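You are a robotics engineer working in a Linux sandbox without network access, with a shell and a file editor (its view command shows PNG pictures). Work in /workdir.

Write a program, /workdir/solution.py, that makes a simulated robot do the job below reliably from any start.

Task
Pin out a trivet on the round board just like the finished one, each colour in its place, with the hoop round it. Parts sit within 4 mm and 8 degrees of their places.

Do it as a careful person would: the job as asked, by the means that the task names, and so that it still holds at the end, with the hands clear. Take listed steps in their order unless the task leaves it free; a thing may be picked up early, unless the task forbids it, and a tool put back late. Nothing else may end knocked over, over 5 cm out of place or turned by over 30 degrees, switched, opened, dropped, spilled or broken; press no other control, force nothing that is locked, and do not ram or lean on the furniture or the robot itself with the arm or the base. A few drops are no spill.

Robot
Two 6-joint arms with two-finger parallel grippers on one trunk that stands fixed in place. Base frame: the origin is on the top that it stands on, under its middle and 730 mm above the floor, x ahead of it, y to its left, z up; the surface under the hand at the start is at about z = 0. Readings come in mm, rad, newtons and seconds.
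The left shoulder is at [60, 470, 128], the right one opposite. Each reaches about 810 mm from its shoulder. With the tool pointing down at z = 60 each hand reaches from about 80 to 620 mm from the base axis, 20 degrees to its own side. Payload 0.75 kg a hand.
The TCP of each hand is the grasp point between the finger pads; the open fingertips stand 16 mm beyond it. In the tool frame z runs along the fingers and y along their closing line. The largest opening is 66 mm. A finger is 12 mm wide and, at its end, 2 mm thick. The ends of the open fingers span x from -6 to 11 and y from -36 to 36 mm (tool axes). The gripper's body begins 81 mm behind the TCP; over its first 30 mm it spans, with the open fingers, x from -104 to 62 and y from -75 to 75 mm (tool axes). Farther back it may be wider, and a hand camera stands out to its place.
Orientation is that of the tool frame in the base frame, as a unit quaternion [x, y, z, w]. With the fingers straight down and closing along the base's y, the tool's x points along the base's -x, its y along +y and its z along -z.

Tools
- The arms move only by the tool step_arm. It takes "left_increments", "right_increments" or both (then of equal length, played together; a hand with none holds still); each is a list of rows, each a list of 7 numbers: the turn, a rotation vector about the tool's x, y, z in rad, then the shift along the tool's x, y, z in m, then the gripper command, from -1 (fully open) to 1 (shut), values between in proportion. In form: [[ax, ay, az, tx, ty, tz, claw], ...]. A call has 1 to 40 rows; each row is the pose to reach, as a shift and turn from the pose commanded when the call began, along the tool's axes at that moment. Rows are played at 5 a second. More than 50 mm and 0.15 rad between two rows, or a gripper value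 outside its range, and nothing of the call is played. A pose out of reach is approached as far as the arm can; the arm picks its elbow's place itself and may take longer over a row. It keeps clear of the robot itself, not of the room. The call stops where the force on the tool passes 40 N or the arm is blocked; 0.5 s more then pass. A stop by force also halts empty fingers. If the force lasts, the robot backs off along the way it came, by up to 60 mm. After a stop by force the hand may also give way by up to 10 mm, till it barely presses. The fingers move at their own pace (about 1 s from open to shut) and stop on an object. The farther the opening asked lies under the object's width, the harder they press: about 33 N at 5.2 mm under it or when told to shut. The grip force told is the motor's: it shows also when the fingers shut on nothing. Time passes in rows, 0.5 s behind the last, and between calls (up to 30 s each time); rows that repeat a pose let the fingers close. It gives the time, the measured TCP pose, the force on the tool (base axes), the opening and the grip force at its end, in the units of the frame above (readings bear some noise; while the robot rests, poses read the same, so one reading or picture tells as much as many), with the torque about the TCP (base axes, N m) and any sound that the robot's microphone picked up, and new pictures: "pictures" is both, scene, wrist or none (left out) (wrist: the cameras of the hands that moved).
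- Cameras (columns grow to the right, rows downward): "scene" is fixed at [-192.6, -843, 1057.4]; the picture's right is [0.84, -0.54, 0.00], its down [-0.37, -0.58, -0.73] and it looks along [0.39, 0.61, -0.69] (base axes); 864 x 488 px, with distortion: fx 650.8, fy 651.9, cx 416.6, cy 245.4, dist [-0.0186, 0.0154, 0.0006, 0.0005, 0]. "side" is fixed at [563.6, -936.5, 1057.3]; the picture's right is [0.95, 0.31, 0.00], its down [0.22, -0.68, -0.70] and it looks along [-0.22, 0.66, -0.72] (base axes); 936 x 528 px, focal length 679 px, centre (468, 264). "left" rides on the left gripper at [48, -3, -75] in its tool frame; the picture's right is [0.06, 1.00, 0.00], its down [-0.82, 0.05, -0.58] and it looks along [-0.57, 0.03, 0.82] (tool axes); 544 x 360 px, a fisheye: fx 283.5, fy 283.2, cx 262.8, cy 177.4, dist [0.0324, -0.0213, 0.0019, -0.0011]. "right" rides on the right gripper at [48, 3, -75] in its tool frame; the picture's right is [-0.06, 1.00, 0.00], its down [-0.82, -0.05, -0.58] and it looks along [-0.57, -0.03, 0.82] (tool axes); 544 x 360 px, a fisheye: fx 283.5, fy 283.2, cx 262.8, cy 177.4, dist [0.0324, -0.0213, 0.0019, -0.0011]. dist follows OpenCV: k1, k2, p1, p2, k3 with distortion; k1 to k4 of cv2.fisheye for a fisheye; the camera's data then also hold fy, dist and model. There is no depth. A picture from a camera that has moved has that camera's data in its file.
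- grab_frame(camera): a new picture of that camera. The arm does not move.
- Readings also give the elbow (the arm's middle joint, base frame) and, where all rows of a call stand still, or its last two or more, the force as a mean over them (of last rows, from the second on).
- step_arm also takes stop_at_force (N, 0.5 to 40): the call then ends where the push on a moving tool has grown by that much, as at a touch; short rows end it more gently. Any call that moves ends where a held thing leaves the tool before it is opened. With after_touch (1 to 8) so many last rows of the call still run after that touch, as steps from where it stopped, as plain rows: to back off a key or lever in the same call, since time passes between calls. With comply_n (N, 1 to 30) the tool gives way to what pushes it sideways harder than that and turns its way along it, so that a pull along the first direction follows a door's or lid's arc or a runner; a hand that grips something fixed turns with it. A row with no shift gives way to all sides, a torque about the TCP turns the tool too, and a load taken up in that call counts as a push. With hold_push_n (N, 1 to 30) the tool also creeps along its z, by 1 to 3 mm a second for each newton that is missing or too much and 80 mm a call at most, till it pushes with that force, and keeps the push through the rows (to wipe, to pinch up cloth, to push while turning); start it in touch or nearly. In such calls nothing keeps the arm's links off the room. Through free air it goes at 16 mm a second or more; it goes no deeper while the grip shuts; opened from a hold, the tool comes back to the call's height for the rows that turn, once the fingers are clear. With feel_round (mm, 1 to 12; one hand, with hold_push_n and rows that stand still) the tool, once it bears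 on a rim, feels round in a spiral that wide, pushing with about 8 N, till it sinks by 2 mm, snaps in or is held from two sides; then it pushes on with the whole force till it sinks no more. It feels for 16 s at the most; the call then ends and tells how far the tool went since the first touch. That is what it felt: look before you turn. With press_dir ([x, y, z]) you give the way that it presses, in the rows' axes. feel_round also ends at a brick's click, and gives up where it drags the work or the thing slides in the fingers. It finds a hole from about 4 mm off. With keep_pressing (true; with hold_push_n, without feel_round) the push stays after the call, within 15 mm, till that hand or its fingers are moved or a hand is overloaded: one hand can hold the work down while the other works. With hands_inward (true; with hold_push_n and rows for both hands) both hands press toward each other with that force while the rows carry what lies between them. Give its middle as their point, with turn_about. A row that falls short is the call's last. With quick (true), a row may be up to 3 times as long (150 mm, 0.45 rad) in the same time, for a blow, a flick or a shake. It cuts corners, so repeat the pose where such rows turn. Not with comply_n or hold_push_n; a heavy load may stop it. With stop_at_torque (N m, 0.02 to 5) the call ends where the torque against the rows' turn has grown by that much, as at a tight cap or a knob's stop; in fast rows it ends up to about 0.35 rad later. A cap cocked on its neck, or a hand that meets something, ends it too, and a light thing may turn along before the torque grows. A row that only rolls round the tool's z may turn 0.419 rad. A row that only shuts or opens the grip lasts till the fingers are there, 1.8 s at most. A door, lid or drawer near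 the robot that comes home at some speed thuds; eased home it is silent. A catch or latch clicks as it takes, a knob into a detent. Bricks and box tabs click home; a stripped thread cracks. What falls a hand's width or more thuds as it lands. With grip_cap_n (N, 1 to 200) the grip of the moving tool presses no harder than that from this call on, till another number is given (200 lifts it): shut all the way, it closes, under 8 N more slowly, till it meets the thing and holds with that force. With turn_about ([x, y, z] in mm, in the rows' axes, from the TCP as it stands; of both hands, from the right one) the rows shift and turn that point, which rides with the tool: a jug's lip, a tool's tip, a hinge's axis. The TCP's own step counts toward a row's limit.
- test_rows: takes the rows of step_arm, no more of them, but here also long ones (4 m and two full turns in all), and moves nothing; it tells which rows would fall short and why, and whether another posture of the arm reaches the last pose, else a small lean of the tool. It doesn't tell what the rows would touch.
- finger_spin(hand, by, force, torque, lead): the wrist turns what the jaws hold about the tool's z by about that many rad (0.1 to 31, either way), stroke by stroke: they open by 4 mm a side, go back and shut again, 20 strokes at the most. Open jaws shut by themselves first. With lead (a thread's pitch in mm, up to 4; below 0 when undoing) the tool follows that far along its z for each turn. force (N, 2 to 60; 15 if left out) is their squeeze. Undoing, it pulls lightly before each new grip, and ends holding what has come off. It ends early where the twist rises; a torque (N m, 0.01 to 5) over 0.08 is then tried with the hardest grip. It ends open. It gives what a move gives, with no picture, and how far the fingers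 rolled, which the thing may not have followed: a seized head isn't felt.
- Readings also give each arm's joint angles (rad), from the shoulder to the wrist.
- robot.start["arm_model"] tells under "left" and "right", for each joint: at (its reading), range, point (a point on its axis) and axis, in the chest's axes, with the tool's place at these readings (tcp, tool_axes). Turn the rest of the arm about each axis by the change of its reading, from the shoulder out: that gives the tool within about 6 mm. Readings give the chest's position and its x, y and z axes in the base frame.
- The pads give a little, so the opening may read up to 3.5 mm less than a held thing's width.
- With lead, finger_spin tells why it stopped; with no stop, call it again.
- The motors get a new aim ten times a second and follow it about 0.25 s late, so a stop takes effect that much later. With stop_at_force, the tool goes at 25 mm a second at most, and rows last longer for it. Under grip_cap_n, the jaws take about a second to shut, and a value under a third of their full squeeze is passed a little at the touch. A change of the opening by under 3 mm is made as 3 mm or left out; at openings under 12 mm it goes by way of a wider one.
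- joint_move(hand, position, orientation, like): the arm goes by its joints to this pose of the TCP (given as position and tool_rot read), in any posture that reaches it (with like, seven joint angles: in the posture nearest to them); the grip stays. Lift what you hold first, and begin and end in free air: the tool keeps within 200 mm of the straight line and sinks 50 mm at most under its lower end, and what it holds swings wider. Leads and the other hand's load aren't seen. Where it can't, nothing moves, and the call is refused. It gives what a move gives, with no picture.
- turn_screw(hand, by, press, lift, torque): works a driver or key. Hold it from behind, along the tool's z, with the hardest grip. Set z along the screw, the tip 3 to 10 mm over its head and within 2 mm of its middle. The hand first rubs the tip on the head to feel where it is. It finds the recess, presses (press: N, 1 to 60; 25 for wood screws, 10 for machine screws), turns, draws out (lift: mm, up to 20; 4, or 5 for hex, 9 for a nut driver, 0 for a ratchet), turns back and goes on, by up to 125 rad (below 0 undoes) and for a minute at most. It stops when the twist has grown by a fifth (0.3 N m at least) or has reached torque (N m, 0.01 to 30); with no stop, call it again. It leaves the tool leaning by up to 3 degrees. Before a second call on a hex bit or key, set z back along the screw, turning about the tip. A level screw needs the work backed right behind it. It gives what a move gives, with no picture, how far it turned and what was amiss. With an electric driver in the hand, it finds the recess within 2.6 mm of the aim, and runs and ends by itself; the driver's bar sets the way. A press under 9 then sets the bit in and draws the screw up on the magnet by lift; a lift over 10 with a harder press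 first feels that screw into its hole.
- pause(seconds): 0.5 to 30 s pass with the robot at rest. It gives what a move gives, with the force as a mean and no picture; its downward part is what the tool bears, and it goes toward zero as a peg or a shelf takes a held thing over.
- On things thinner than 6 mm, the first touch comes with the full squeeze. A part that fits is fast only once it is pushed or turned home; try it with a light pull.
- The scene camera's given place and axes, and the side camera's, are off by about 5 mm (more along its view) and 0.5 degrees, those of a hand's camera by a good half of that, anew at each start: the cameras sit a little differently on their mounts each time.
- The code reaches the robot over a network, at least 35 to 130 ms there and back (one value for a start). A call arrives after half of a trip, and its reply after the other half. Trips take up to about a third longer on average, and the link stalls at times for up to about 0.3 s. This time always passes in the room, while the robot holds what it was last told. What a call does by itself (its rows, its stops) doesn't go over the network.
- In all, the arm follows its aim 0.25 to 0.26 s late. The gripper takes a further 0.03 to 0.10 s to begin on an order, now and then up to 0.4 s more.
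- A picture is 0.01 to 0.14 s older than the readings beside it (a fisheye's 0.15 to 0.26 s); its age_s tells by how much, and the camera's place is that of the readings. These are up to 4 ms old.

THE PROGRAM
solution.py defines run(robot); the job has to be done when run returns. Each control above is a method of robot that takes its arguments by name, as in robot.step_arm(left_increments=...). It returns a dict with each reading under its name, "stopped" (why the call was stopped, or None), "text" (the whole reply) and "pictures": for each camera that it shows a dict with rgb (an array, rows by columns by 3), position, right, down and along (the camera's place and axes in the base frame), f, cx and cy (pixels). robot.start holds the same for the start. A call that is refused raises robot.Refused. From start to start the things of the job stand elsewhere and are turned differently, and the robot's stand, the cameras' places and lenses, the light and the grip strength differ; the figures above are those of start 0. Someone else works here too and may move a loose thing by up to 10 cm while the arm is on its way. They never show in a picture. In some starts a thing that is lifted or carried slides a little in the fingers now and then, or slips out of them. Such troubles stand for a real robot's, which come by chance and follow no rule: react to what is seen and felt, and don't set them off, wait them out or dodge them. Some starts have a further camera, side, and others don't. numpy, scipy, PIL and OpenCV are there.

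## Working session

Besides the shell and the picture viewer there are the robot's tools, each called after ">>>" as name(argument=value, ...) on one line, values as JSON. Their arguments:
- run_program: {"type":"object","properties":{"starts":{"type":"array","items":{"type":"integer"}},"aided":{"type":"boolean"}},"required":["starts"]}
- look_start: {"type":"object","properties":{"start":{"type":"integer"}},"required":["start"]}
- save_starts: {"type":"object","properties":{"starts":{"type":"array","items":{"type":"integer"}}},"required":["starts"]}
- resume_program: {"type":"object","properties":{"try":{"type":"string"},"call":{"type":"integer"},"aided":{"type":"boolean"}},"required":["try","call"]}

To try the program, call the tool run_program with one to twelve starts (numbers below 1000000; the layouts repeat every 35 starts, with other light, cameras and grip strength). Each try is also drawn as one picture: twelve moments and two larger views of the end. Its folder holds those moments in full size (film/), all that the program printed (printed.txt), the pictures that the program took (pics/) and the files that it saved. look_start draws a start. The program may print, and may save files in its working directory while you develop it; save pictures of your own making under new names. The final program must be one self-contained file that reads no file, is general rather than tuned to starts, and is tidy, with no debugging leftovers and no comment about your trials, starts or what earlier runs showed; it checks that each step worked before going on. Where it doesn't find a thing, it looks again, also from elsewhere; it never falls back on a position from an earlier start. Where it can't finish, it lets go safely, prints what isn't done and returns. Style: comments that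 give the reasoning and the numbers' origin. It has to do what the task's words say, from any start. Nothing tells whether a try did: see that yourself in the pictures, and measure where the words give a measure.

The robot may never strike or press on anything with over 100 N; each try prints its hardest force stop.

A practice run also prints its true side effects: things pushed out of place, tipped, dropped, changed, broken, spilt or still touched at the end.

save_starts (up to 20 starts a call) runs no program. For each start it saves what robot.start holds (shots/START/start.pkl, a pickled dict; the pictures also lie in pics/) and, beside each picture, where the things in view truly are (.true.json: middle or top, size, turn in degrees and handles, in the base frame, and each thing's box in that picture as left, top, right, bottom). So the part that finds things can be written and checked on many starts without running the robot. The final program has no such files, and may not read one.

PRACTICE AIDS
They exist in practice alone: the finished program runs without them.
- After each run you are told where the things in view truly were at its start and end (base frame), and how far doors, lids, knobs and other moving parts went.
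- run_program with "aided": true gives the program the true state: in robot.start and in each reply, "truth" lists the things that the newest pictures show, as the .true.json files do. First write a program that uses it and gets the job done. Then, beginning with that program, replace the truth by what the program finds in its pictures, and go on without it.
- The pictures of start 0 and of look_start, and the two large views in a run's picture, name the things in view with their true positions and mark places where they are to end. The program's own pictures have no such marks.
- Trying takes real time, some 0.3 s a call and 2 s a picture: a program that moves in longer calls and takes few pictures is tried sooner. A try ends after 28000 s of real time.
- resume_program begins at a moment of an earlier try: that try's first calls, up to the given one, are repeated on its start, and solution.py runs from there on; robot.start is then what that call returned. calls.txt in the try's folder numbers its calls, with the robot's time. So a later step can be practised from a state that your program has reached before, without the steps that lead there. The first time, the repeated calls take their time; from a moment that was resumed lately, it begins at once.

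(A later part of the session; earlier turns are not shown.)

>>> run_program(starts=[631,719,737,738,743,745,748,749,751,757,762,767], aided=true)

```text
start 631: the program ran to its end; ended at 1007 s after 382 calls; force stops 0; side effects: none; picture: runs/018_start631/film.png
truly, at the start (base frame, mm): striped rosette middle [398.0, 344.0, 25.0], turned 90.0 degrees; cream rosette middle [222.0, 344.0, 25.0], turned 90.0 degrees; red rosette middle [222.0, 256.0, 25.0], turned 90.0 degrees; black rosette middle [310.0, 388.0, 25.0], turned 90.0 degrees; cream rosette middle [398.0, 256.0, 25.0], turned 90.0 degrees; red rosette middle [310.0, 300.0, 25.0], turned 90.0 degrees; black rosette middle [310.0, 212.0, 25.0], turned 90.0 degrees; green bead middle [403.0, -1.0, 8.0], turned -21.0 degrees; cream bead middle [92.0, -291.0, 8.0], turned -75.0 degrees; green bead middle [63.0, 96.0, 8.0], turned 24.0 degrees; cream bead middle [89.0, -144.0, 8.0], turned 151.0 degrees; green bead middle [58.0, -339.0, 8.0], turned 76.0 degrees; cream bead middle [170.0, -69.0, 8.0], turned 31.0 degrees; striped border hoop middle [399.0, -262.0, 8.0], turned 15.0 degrees; narrow openwork band middle [340.0, -720.0, 15.0], turned -90.0 degrees; black lantern band middle [165.0, -715.0, 15.0], turned -90.0 degrees
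truly, at the end (base frame, mm): striped rosette middle [279.0, 40.0, 21.0], turned 49.0 degrees; cream rosette middle [280.0, -18.0, 21.0], turned 76.0 degrees; red rosette middle [230.0, 69.0, 21.0], turned 77.0 degrees; black rosette middle [230.0, 11.0, 21.0], turned 34.0 degrees; cream rosette middle [280.0, 97.0, 21.0], turned 76.0 degrees; red rosette middle [329.0, 12.0, 21.0], turned 59.0 degrees; black rosette middle [330.0, 68.0, 21.0], turned 79.0 degrees; green bead middle [318.0, 105.0, 26.0], turned -36.0 degrees; cream bead middle [242.0, -26.0, 26.0], turned -100.0 degrees; green bead middle [205.0, 40.0, 26.0], turned -122.0 degrees; cream bead middle [242.0, 105.0, 26.0], turned 145.0 degrees; green bead middle [317.0, -25.0, 26.0], turned -60.0 degrees; cream bead middle [355.0, 40.0, 26.0], turned 43.0 degrees; striped border hoop middle [280.0, 41.0, 26.0], turned 87.0 degrees; black lantern band middle [165.0, -715.0, 15.0], turned -90.0 degrees; narrow openwork band middle [340.0, -720.0, 15.0], turned -90.0 degrees
The trivet is pinned out, with the hoop round it.

start 719: the program ran to its end; ended at 988 s after 388 calls; force stops 0; side effects: none; picture: runs/018_start719/film.png
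truly, at the start (base frame, mm): striped rosette middle [398.0, 344.0, 25.0], turned 90.0 degrees; cream rosette middle [222.0, 344.0, 25.0], turned 90.0 degrees; red rosette middle [222.0, 256.0, 25.0], turned 90.0 degrees; black rosette middle [310.0, 388.0, 25.0], turned 90.0 degrees; cream rosette middle [398.0, 256.0, 25.0], turned 90.0 degrees; red rosette middle [310.0, 300.0, 25.0], turned 90.0 degrees; black rosette middle [310.0, 212.0, 25.0], turned 90.0 degrees; green bead middle [105.0, -206.0, 8.0], turned -88.0 degrees; cream bead middle [132.0, -75.0, 8.0], turned 148.0 degrees; green bead middle [75.0, -40.0, 8.0], turned -164.0 degrees; cream bead middle [279.0, -314.0, 8.0], turned 74.0 degrees; green bead middle [197.0, -424.0, 8.0], turned 177.0 degrees; cream bead middle [346.0, -380.0, 8.0], turned 133.0 degrees; striped border hoop middle [331.0, -184.0, 8.0], turned -97.0 degrees; finished trivet middle [572.0, 45.0, 114.0], turned -74.0 degrees
truly, at the end (base frame, mm): striped rosette middle [280.0, 40.0, 21.0], turned 42.0 degrees; cream rosette middle [280.0, -17.0, 21.0], turned 114.0 degrees; red rosette middle [231.0, 69.0, 21.0], turned 81.0 degrees; black rosette middle [230.0, 11.0, 21.0], turned 37.0 degrees; cream rosette middle [280.0, 96.0, 21.0], turned 76.0 degrees; red rosette middle [329.0, 12.0, 21.0], turned 53.0 degrees; black rosette middle [330.0, 69.0, 21.0], turned 81.0 degrees; green bead middle [204.0, 40.0, 26.0], turned -83.0 degrees; cream bead middle [355.0, 40.0, 26.0], turned 157.0 degrees; green bead middle [317.0, 105.0, 26.0], turned 98.0 degrees; cream bead middle [243.0, 105.0, 26.0], turned 113.0 degrees; green bead middle [318.0, -26.0, 26.0], turned -139.0 degrees; cream bead middle [242.0,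 -25.0, 26.0], turned -164.0 degrees; striped border hoop middle [279.0, 40.0, 26.0], turned -44.0 degrees; black lantern band middle [165.0, -715.0, 15.0], turned -90.0 degrees; narrow openwork band middle [340.0, -720.0, 15.0], turned -90.0 degrees
The trivet is pinned out, with the hoop round it.

start 737: the program ran to its end; ended at 900 s after 361 calls; force stops 0; side effects: none; picture: runs/018_start737/film.png
truly, at the start (base frame, mm): striped rosette middle [398.0, 344.0, 25.0], turned 90.0 degrees; cream rosette middle [222.0, 343.0, 25.0], turned 84.0 degrees; red rosette middle [222.0, 256.0, 25.0], turned 90.0 degrees; black rosette middle [311.0, 389.0, 25.0], turned 86.0 degrees; cream rosette middle [398.0, 256.0, 25.0], turned 90.0 degrees; red rosette middle [310.0, 300.0, 25.0], turned 90.0 degrees; black rosette middle [310.0, 212.0, 25.0], turned 90.0 degrees; green bead middle [236.0, -279.0, 8.0], turned -95.0 degrees; cream bead middle [161.0, 80.0, 8.0], turned -54.0 degrees; green bead middle [167.0, 138.0, 8.0], turned -72.0 degrees; cream bead middle [105.0, -49.0, 8.0], turned 170.0 degrees; green bead middle [286.0, -397.0, 8.0], turned -121.0 degrees; cream bead middle [376.0, -336.0, 8.0], turned -67.0 degrees; striped border hoop middle [357.0, -210.0, 8.0], turned 88.0 degrees; finished trivet middle [509.0, 25.0, 114.0], turned -92.0 degrees
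truly, at the end (base frame, mm): striped rosette middle [280.0, 40.0, 21.0], turned 45.0 degrees; cream rosette middle [280.0, -16.0, 21.0], turned 82.0 degrees; red rosette middle [231.0, 68.0, 21.0], turned 68.0 degrees; black rosette middle [231.0, 11.0, 21.0], turned 40.0 degrees; cream rosette middle [280.0, 97.0, 21.0], turned 63.0 degrees; red rosette middle [330.0, 11.0, 21.0], turned 56.0 degrees; black rosette middle [330.0, 68.0, 21.0], turned 84.0 degrees; green bead middle [205.0, 40.0, 26.0], turned -18.0 degrees; cream bead middle [355.0, 40.0, 26.0], turned -76.0 degrees; green bead middle [318.0, 105.0, 26.0], turned -31.0 degrees; cream bead middle [243.0, 105.0, 26.0], turned 166.0 degrees; green bead middle [317.0, -25.0, 26.0], turned -83.0 degrees; cream bead middle [242.0, -25.0, 26.0], turned -21.0 degrees; striped border hoop middle [280.0, 43.0, 26.0], turned 176.0 degrees; black lantern band middle [165.0, -715.0, 15.0], turned -90.0 degrees; narrow openwork band middle [340.0, -720.0, 15.0], turned -90.0 degrees
Trying again for the striped hoop: the right arm was stopped: stopped in row 7 (right hand): the held thing left the tool; the commanded pose is now the measured one.
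The trivet is pinned out, with the hoop round it.

start 738: the program ran to its end; ended at 880 s after 366 calls; force stops 0; side effects: none; picture: runs/018_start738/film.png
truly, at the start (base frame, mm): striped rosette middle [398.0, 344.0, 25.0], turned 90.0 degrees; cream rosette middle [222.0, 344.0, 25.0], turned 90.0 degrees; red rosette middle [222.0, 256.0, 25.0], turned 90.0 degrees; black rosette middle [310.0, 388.0, 25.0], turned 90.0 degrees; cream rosette middle [398.0, 256.0, 25.0], turned 90.0 degrees; red rosette middle [310.0, 300.0, 25.0], turned 90.0 degrees; black rosette middle [310.0, 212.0, 25.0], turned 90.0 degrees; green bead middle [111.0, 63.0, 8.0], turned 67.0 degrees; cream bead middle [225.0, 142.0, 8.0], turned -30.0 degrees; green bead middle [137.0, -97.0, 8.0], turned 0.0 degrees; cream bead middle [182.0, -63.0, 8.0], turned 48.0 degrees; green bead middle [100.0, -231.0, 8.0], turned 44.0 degrees; cream bead middle [100.0, -290.0, 8.0], turned -169.0 degrees; striped border hoop middle [428.0, -349.0, 8.0], turned 61.0 degrees; narrow openwork band middle [340.0, -720.0, 15.0], turned -90.0 degrees; black lantern band middle [165.0, -715.0, 15.0], turned -90.0 degrees
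truly, at the end (base frame, mm): striped rosette middle [280.0, 41.0, 21.0], turned 49.0 degrees; cream rosette middle [280.0, -18.0, 21.0], turned 94.0 degrees; red rosette middle [230.0, 68.0, 21.0], turned 78.0 degrees; black rosette middle [230.0, 11.0, 21.0], turned 40.0 degrees; cream rosette middle [279.0, 97.0, 21.0], turned 79.0 degrees; red rosette middle [329.0, 12.0, 21.0], turned 59.0 degrees; black rosette middle [329.0, 69.0, 21.0], turned 80.0 degrees; green bead middle [318.0, 105.0, 26.0], turned 24.0 degrees; cream bead middle [356.0, 40.0, 26.0], turned -16.0 degrees; green bead middle [205.0, 40.0, 26.0], turned -30.0 degrees; cream bead middle [242.0, 105.0, 26.0], turned 59.0 degrees; green bead middle [317.0, -25.0, 26.0], turned 30.0 degrees; cream bead middle [242.0, -26.0, 26.0], turned -165.0 degrees; striped border hoop middle [280.0, 39.0, 26.0], turned 136.0 degrees; narrow openwork band middle [340.0, -720.0, 15.0], turned -90.0 degrees; black lantern band middle [165.0, -715.0, 15.0], turned -90.0 degrees
Trying again for the striped hoop: the right arm was stopped: stopped in row 6 (right hand): the held thing left the tool; the commanded pose is now the measured one.
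The trivet is pinned out, with the hoop round it.

start 743: the program crashed; ended at 4 s after 2 calls; force stops 0; side effects: none; picture: runs/018_start743/film.png
truly, at the start (base frame, mm): striped rosette middle [398.0, 344.0, 25.0], turned 90.0 degrees; cream rosette middle [222.0, 344.0, 25.0], turned 90.0 degrees; red rosette middle [222.0, 256.0, 25.0], turned 90.0 degrees; black rosette middle [310.0, 388.0, 25.0], turned 90.0 degrees; cream rosette middle [397.0, 256.0, 25.0], turned 86.0 degrees; red rosette middle [310.0, 300.0, 25.0], turned 90.0 degrees; black rosette middle [310.0, 212.0, 25.0], turned 90.0 degrees; green bead middle [26.0, -268.0, 8.0], turned 17.0 degrees; cream bead middle [426.0, 1.0, 8.0], turned 1.0 degrees; green bead middle [150.0, 64.0, 8.0], turned 146.0 degrees; cream bead middle [435.0, -361.0, 8.0], turned -95.0 degrees; green bead middle [222.0, -416.0, 8.0], turned 102.0 degrees; cream bead middle [302.0, -344.0, 8.0], turned 176.0 degrees; striped border hoop middle [413.0, -215.0, 8.0], turned 93.0 degrees; finished trivet middle [551.0, 91.0, 114.0], turned -89.0 degrees
truly, at the end (base frame, mm): striped rosette middle [398.0, 344.0, 25.0], turned 90.0 degrees; cream rosette middle [222.0, 344.0, 25.0], turned 90.0 degrees; red rosette middle [222.0, 256.0, 25.0], turned 90.0 degrees; black rosette middle [310.0, 388.0, 25.0], turned 90.0 degrees; cream rosette middle [397.0, 256.0, 25.0], turned 86.0 degrees; red rosette middle [310.0, 300.0, 25.0], turned 90.0 degrees; black rosette middle [310.0, 212.0, 25.0], turned 90.0 degrees; green bead middle [26.0, -268.0, 8.0], turned 17.0 degrees; cream bead middle [426.0, 1.0, 8.0], turned 1.0 degrees; green bead middle [150.0, 64.0, 8.0],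 turned 146.0 degrees; cream bead middle [435.0, -361.0, 8.0], turned -95.0 degrees; green bead middle [222.0, -416.0, 8.0], turned 102.0 degrees; cream bead middle [302.0, -344.0, 8.0], turned 176.0 degrees; striped border hoop middle [413.0, -215.0, 8.0], turned 93.0 degrees; finished trivet middle [551.0, 91.0, 114.0], turned -89.0 degrees
Traceback (most recent call last):
  File "solution.py", line 2013, in run
    try: _run(_tap)
         ~~~~^^^^^^
  File "solution.py", line 1936, in run
    job.work()
    ~~~~~~~~^^
  File "solution.py", line 1914, in work
    self.park(arm)
    ~~~~~~~~~^^^^^
  File "solution.py", line 1302, in park
    arm.follow(self.route(arm, self.home(arm)))
               ~~~~~~~~~~^^^^^^^^^^^^^^^^^^^^^
  File "solution.py", line 1283, in route
    up, down = self.climb(arm, arm.joints()), self.climb(arm, goal)[::-1]
                                              ~~~~~~~~~~^^^^^^^^^^^
  File "solution.py", line 1266, in climb
    p, R = arm.forward(q)
           ~~~~~~~~~~~^^^
  File "solution.py", line 252, in forward
    return self.frames(q)[:2]
           ~~~~~~~~~~~^^^
  File "solution.py", line 244, in frames
    for point, axis, angle in zip(self.points, self.axes, q - self.at):
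                                                          ~~^~~~~~~~~
TypeError: unsupported operand type(s) for -: 'NoneType' and 'float'

start 745: the program ran to its end; ended at 966 s after 380 calls; force stops 0; side effects: none; picture: runs/018_start745/film.png
truly, at the start (base frame, mm): striped rosette middle [398.0, 344.0, 25.0], turned 90.0 degrees; cream rosette middle [222.0, 344.0, 25.0], turned 90.0 degrees; red rosette middle [222.0, 256.0, 25.0], turned 90.0 degrees; black rosette middle [310.0, 388.0, 25.0], turned 90.0 degrees; cream rosette middle [398.0, 256.0, 25.0], turned 90.0 degrees; red rosette middle [310.0, 300.0, 25.0], turned 90.0 degrees; black rosette middle [310.0, 212.0, 25.0], turned 90.0 degrees; green bead middle [42.0, -168.0, 8.0], turned -174.0 degrees; cream bead middle [112.0, -137.0, 8.0], turned 103.0 degrees; green bead middle [139.0, -362.0, 8.0], turned 60.0 degrees; cream bead middle [392.0, -362.0, 8.0], turned -62.0 degrees; green bead middle [194.0, -123.0, 18.0], turned 174.0 degrees; cream bead middle [128.0, -318.0, 8.0], turned -66.0 degrees; striped border hoop middle [339.0, -175.0, 8.0], turned 87.0 degrees; finished trivet middle [585.0, 33.0, 114.0], turned -80.0 degrees
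truly, at the end (base frame, mm): striped rosette middle [281.0, 40.0, 21.0], turned 42.0 degrees; cream rosette middle [279.0, -17.0, 21.0], turned 78.0 degrees; red rosette middle [230.0, 69.0, 21.0], turned 67.0 degrees; black rosette middle [230.0, 12.0, 21.0], turned 38.0 degrees; cream rosette middle [280.0, 97.0, 21.0], turned 62.0 degrees; red rosette middle [330.0, 11.0, 21.0], turned 59.0 degrees; black rosette middle [329.0, 69.0, 21.0], turned 84.0 degrees; green bead middle [205.0, 40.0, 26.0], turned -159.0 degrees; cream bead middle [355.0, 40.0, 26.0], turned 80.0 degrees; green bead middle [318.0, -26.0, 26.0], turned 44.0 degrees; cream bead middle [242.0, -25.0, 26.0], turned -32.0 degrees; green bead middle [318.0, 106.0, 26.0], turned -132.0 degrees; cream bead middle [242.0, 105.0, 26.0], turned 177.0 degrees; striped border hoop middle [279.0, 40.0, 26.0], turned 147.0 degrees; narrow openwork band middle [340.0, -720.0, 15.0], turned -90.0 degrees; black lantern band middle [165.0, -715.0, 15.0], turned -90.0 degrees
The trivet is pinned out, with the hoop round it.

start 748: the program ran to its end; ended at 907 s after 366 calls; force stops 0; side effects: none; picture: runs/018_start748/film.png
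truly, at the start (base frame, mm): striped rosette middle [398.0, 344.0, 25.0], turned 90.0 degrees; cream rosette middle [222.0, 344.0, 25.0], turned 90.0 degrees; red rosette middle [222.0, 256.0, 25.0], turned 90.0 degrees; black rosette middle [310.0, 388.0, 25.0], turned 90.0 degrees; cream rosette middle [398.0, 256.0, 25.0], turned 90.0 degrees; red rosette middle [310.0, 300.0, 25.0], turned 90.0 degrees; black rosette middle [310.0, 212.0, 25.0], turned 90.0 degrees; green bead middle [398.0, -344.0, 8.0], turned 5.0 degrees; cream bead middle [204.0, -54.0, 8.0], turned 26.0 degrees; green bead middle [86.0, 108.0, 8.0], turned 35.0 degrees; cream bead middle [426.0, -35.0, 8.0], turned 118.0 degrees; green bead middle [57.0, -123.0, 8.0], turned 81.0 degrees; cream bead middle [166.0, -381.0, 8.0], turned -13.0 degrees; striped border hoop middle [341.0, -200.0, 8.0], turned 86.0 degrees; narrow openwork band middle [340.0, -720.0, 15.0], turned -90.0 degrees; black lantern band middle [165.0, -715.0, 15.0], turned -90.0 degrees
truly, at the end (base frame, mm): striped rosette middle [281.0, 40.0, 21.0], turned 55.0 degrees; cream rosette middle [280.0, -17.0, 21.0], turned 126.0 degrees; red rosette middle [231.0, 68.0, 21.0], turned 89.0 degrees; black rosette middle [230.0, 12.0, 21.0], turned 34.0 degrees; cream rosette middle [281.0, 97.0, 21.0], turned 65.0 degrees; red rosette middle [330.0, 12.0, 21.0], turned 48.0 degrees; black rosette middle [330.0, 69.0, 21.0], turned 78.0 degrees; green bead middle [317.0, -25.0, 26.0], turned 41.0 degrees; cream bead middle [242.0, 105.0, 26.0], turned 97.0 degrees; green bead middle [317.0, 105.0, 26.0], turned -33.0 degrees; cream bead middle [355.0, 40.0, 26.0], turned 152.0 degrees; green bead middle [205.0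, 40.0, 26.0], turned -10.0 degrees; cream bead middle [242.0, -25.0, 26.0], turned 64.0 degrees; striped border hoop middle [280.0, 38.0, 26.0], turned 132.0 degrees; black lantern band middle [165.0, -715.0, 15.0], turned -90.0 degrees; narrow openwork band middle [340.0, -720.0, 15.0], turned -90.0 degrees
The trivet is pinned out, with the hoop round it.

start 749: the program ran to its end; ended at 923 s after 359 calls; force stops 0; side effects: none; picture: runs/018_start749/film.png
truly, at the start (base frame, mm): striped rosette middle [398.0, 344.0, 25.0], turned 90.0 degrees; cream rosette middle [222.0, 344.0, 25.0], turned 90.0 degrees; red rosette middle [222.0, 256.0, 25.0], turned 90.0 degrees; black rosette middle [310.0, 388.0, 25.0], turned 90.0 degrees; cream rosette middle [398.0, 256.0, 25.0], turned 90.0 degrees; red rosette middle [310.0, 300.0, 25.0], turned 90.0 degrees; black rosette middle [310.0, 212.0, 25.0], turned 90.0 degrees; green bead middle [160.0, -290.0, 8.0], turned -96.0 degrees; cream bead middle [126.0, 89.0, 8.0], turned 45.0 degrees; green bead middle [468.0, 28.0, 8.0], turned -172.0 degrees; cream bead middle [91.0, -60.0, 8.0], turned -83.0 degrees; green bead middle [265.0, -186.0, 8.0], turned -135.0 degrees; cream bead middle [208.0, -52.0, 8.0], turned -60.0 degrees; striped border hoop middle [439.0, -203.0, 8.0], turned -171.0 degrees; finished trivet middle [553.0, 178.0, 114.0], turned -91.0 degrees
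truly, at the end (base frame, mm): striped rosette middle [280.0, 40.0, 21.0], turned 46.0 degrees; cream rosette middle [280.0, -17.0, 21.0], turned 76.0 degrees; red rosette middle [231.0, 68.0, 21.0], turned 70.0 degrees; black rosette middle [230.0, 12.0, 21.0], turned 40.0 degrees; cream rosette middle [279.0, 97.0, 21.0], turned 72.0 degrees; red rosette middle [330.0, 11.0, 21.0], turned 50.0 degrees; black rosette middle [329.0, 68.0, 21.0], turned 68.0 degrees; green bead middle [318.0, -25.0, 26.0], turned -101.0 degrees; cream bead middle [242.0, 105.0, 26.0], turned 81.0 degrees; green bead middle [318.0, 106.0, 26.0], turned -168.0 degrees; cream bead middle [242.0, -25.0, 26.0], turned -23.0 degrees; green bead middle [205.0, 40.0, 26.0], turned -125.0 degrees; cream bead middle [355.0, 40.0, 26.0], turned -3.0 degrees; striped border hoop middle [280.0, 40.0, 26.0], turned -100.0 degrees; black lantern band middle [165.0, -715.0, 15.0], turned -90.0 degrees; narrow openwork band middle [340.0, -720.0, 15.0], turned -90.0 degrees
The trivet is pinned out, with the hoop round it.

start 751: the program ran to its end; ended at 857 s after 349 calls; force stops 0; side effects: none; picture: runs/018_start751/film.png
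truly, at the start (base frame, mm): striped rosette middle [398.0, 344.0, 25.0], turned 90.0 degrees; cream rosette middle [223.0, 343.0, 25.0], turned 89.0 degrees; red rosette middle [222.0, 256.0, 25.0], turned 90.0 degrees; black rosette middle [310.0, 388.0, 25.0], turned 90.0 degrees; cream rosette middle [398.0, 256.0, 25.0], turned 75.0 degrees; red rosette middle [310.0, 300.0, 25.0], turned 90.0 degrees; black rosette middle [310.0, 212.0, 25.0], turned 90.0 degrees; green bead middle [385.0, 102.0, 8.0], turned -113.0 degrees; cream bead middle [148.0, -124.0, 8.0], turned -60.0 degrees; green bead middle [103.0, -313.0, 8.0], turned 173.0 degrees; cream bead middle [324.0, -112.0, 8.0], turned -127.0 degrees; green bead middle [260.0, -125.0, 8.0], turned 129.0 degrees; cream bead middle [55.0, -132.0, 8.0], turned 71.0 degrees; striped border hoop middle [419.0, -355.0, 8.0], turned -151.0 degrees; finished trivet middle [503.0, -80.0, 114.0], turned -95.0 degrees
truly, at the end (base frame, mm): striped rosette middle [280.0, 40.0, 21.0], turned 52.0 degrees; cream rosette middle [280.0, -17.0, 21.0], turned 80.0 degrees; red rosette middle [230.0, 69.0, 21.0], turned 81.0 degrees; black rosette middle [230.0, 12.0, 21.0], turned 41.0 degrees; cream rosette middle [280.0, 97.0, 21.0], turned 56.0 degrees; red rosette middle [329.0, 12.0, 21.0], turned 49.0 degrees; black rosette middle [329.0, 69.0, 21.0], turned 78.0 degrees; green bead middle [317.0, 106.0, 26.0], turned 173.0 degrees; cream bead middle [243.0, 106.0, 26.0], turned -63.0 degrees; green bead middle [318.0, -25.0, 26.0], turned 144.0 degrees; cream bead middle [355.0, 39.0, 26.0], turned -114.0 degrees; green bead middle [205.0, 40.0, 26.0], turned 140.0 degrees; cream bead middle [242.0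, -25.0, 26.0], turned 77.0 degrees; striped border hoop middle [281.0, 38.0, 26.0], turned -112.0 degrees; narrow openwork band middle [340.0, -720.0, 15.0], turned -90.0 degrees; black lantern band middle [165.0, -715.0, 15.0], turned -90.0 degrees
The trivet is pinned out, with the hoop round it.

start 757: the program ran to its end; ended at 887 s after 325 calls; force stops 0; side effects: none; picture: runs/018_start757/film.png
truly, at the start (base frame, mm): striped rosette middle [398.0, 344.0, 25.0], turned 90.0 degrees; cream rosette middle [222.0, 344.0, 25.0], turned 90.0 degrees; red rosette middle [222.0, 256.0, 25.0], turned 90.0 degrees; black rosette middle [310.0, 388.0, 25.0], turned 90.0 degrees; cream rosette middle [398.0, 256.0, 25.0], turned 90.0 degrees; red rosette middle [310.0, 300.0, 25.0], turned 90.0 degrees; black rosette middle [310.0, 212.0, 25.0], turned 90.0 degrees; green bead middle [295.0, -94.0, 8.0], turned 128.0 degrees; cream bead middle [358.0, -67.0, 8.0], turned -113.0 degrees; green bead middle [104.0, -279.0, 8.0], turned -3.0 degrees; cream bead middle [483.0, -149.0, 8.0], turned -176.0 degrees; green bead middle [57.0, -141.0, 8.0], turned 159.0 degrees; cream bead middle [100.0, -59.0, 8.0], turned -52.0 degrees; striped border hoop middle [409.0, -305.0, 8.0], turned -162.0 degrees; finished trivet middle [517.0, 28.0, 114.0], turned -76.0 degrees
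truly, at the end (base frame, mm): striped rosette middle [280.0, 40.0, 21.0], turned 48.0 degrees; cream rosette middle [280.0, -17.0, 21.0], turned 81.0 degrees; red rosette middle [231.0, 68.0, 21.0], turned 78.0 degrees; black rosette middle [231.0, 11.0, 21.0], turned 42.0 degrees; cream rosette middle [280.0, 97.0, 21.0], turned 74.0 degrees; red rosette middle [330.0, 12.0, 21.0], turned 55.0 degrees; black rosette middle [329.0, 69.0, 21.0], turned 83.0 degrees; green bead middle [318.0, 106.0, 26.0], turned 142.0 degrees; cream bead middle [355.0, 40.0, 26.0], turned -140.0 degrees; green bead middle [317.0, -25.0, 26.0], turned -109.0 degrees; cream bead middle [242.0, -25.0, 26.0], turned 8.0 degrees; green bead middle [204.0, 41.0, 26.0], turned 152.0 degrees; cream bead middle [242.0, 105.0, 26.0], turned -45.0 degrees; striped border hoop middle [281.0, 40.0, 26.0], turned -95.0 degrees; narrow openwork band middle [340.0, -720.0, 15.0], turned -90.0 degrees; black lantern band middle [165.0, -715.0, 15.0], turned -90.0 degrees
The trivet is pinned out, with the hoop round it.

start 762: the program ran to its end; ended at 862 s after 342 calls; force stops 0; side effects: none; picture: runs/018_start762/film.png
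truly, at the start (base frame, mm): striped rosette middle [398.0, 344.0, 25.0], turned 90.0 degrees; cream rosette middle [222.0, 344.0, 25.0], turned 90.0 degrees; red rosette middle [222.0, 256.0, 25.0], turned 90.0 degrees; black rosette middle [310.0, 388.0, 25.0], turned 90.0 degrees; cream rosette middle [398.0, 256.0, 25.0], turned 90.0 degrees; red rosette middle [310.0, 300.0, 25.0], turned 90.0 degrees; black rosette middle [311.0, 212.0, 25.0], turned 92.0 degrees; green bead middle [313.0, -195.0, 8.0], turned -125.0 degrees; cream bead middle [149.0, -59.0, 8.0], turned -99.0 degrees; green bead middle [427.0, 75.0, 8.0], turned -116.0 degrees; cream bead middle [301.0, -254.0, 8.0], turned 141.0 degrees; green bead middle [4.0, -137.0, 8.0], turned 136.0 degrees; cream bead middle [283.0, -117.0, 8.0], turned 13.0 degrees; striped border hoop middle [478.0, -276.0, 8.0], turned -56.0 degrees; narrow openwork band middle [340.0, -720.0, 15.0], turned -90.0 degrees; black lantern band middle [165.0, -715.0, 15.0], turned -90.0 degrees
truly, at the end (base frame, mm): striped rosette middle [280.0, 40.0, 21.0], turned 51.0 degrees; cream rosette middle [280.0, -18.0, 21.0], turned 69.0 degrees; red rosette middle [230.0, 69.0, 21.0], turned 76.0 degrees; black rosette middle [231.0, 11.0, 21.0], turned 41.0 degrees; cream rosette middle [281.0, 97.0, 21.0], turned 68.0 degrees; red rosette middle [330.0, 11.0, 21.0], turned 60.0 degrees; black rosette middle [330.0, 69.0, 21.0], turned 77.0 degrees; green bead middle [205.0, 40.0, 26.0], turned -34.0 degrees; cream bead middle [242.0, 105.0, 26.0], turned -131.0 degrees; green bead middle [318.0, 105.0, 26.0], turned -119.0 degrees; cream bead middle [243.0, -26.0, 26.0], turned -170.0 degrees; green bead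 middle [318.0, -25.0, 26.0], turned 83.0 degrees; cream bead middle [355.0, 40.0, 26.0], turned 14.0 degrees; striped border hoop middle [281.0, 39.0, 26.0], turned 7.0 degrees; black lantern band middle [165.0, -715.0, 15.0], turned -90.0 degrees; narrow openwork band middle [340.0, -720.0, 15.0], turned -90.0 degrees
Trying again for the cream bead: the cream bead is no longer where it was.
The trivet is pinned out, with the hoop round it.

start 767: the program ran to its end; ended at 888 s after 354 calls; force stops 0; side effects: none; picture: runs/018_start767/film.png
truly, at the start (base frame, mm): striped rosette middle [348.0, 344.0, 25.0], turned 90.0 degrees; cream rosette middle [172.0, 344.0, 25.0], turned 90.0 degrees; red rosette middle [172.0, 256.0, 25.0], turned 90.0 degrees; black rosette middle [260.0, 388.0, 25.0], turned 90.0 degrees; cream rosette middle [348.0, 256.0, 25.0], turned 90.0 degrees; red rosette middle [260.0, 300.0, 25.0], turned 90.0 degrees; black rosette middle [260.0, 212.0, 25.0], turned 90.0 degrees; green bead middle [306.0, -203.0, 8.0], turned -20.0 degrees; cream bead middle [310.0, -72.0, 8.0], turned 101.0 degrees; green bead middle [83.0, 99.0, 8.0], turned -147.0 degrees; cream bead middle [354.0, 53.0, 8.0], turned -178.0 degrees; green bead middle [19.0, -224.0, 8.0], turned -72.0 degrees; cream bead middle [285.0, -421.0, 8.0], turned 85.0 degrees; striped border hoop middle [499.0, -195.0, 8.0], turned -65.0 degrees; finished trivet middle [532.0, 71.0, 114.0], turned -88.0 degrees
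truly, at the end (base frame, mm): striped rosette middle [230.0, 40.0, 21.0], turned 41.0 degrees; cream rosette middle [230.0, -17.0, 21.0], turned 84.0 degrees; red rosette middle [181.0, 68.0, 21.0], turned 74.0 degrees; black rosette middle [181.0, 12.0, 21.0], turned 36.0 degrees; cream rosette middle [230.0, 97.0, 21.0], turned 83.0 degrees; red rosette middle [280.0, 12.0, 21.0], turned 50.0 degrees; black rosette middle [279.0, 68.0, 21.0], turned 77.0 degrees; green bead middle [155.0, 41.0, 26.0], turned 16.0 degrees; cream bead middle [192.0, 105.0, 26.0], turned 123.0 degrees; green bead middle [267.0, 105.0, 26.0], turned 85.0 degrees; cream bead middle [305.0, 40.0, 26.0], turned 127.0 degrees; green bead middle [268.0, -25.0, 26.0], turned -95.0 degrees; cream bead middle [193.0, -25.0, 26.0], turned 124.0 degrees; striped border hoop middle [231.0, 40.0, 26.0], turned 1.0 degrees; narrow openwork band middle [290.0, -720.0, 15.0], turned -90.0 degrees; black lantern band middle [115.0, -715.0, 15.0], turned -90.0 degrees
Trying again for the striped hoop: the striped hoop is no longer where it was.
The trivet is pinned out, with the hoop round it.
```

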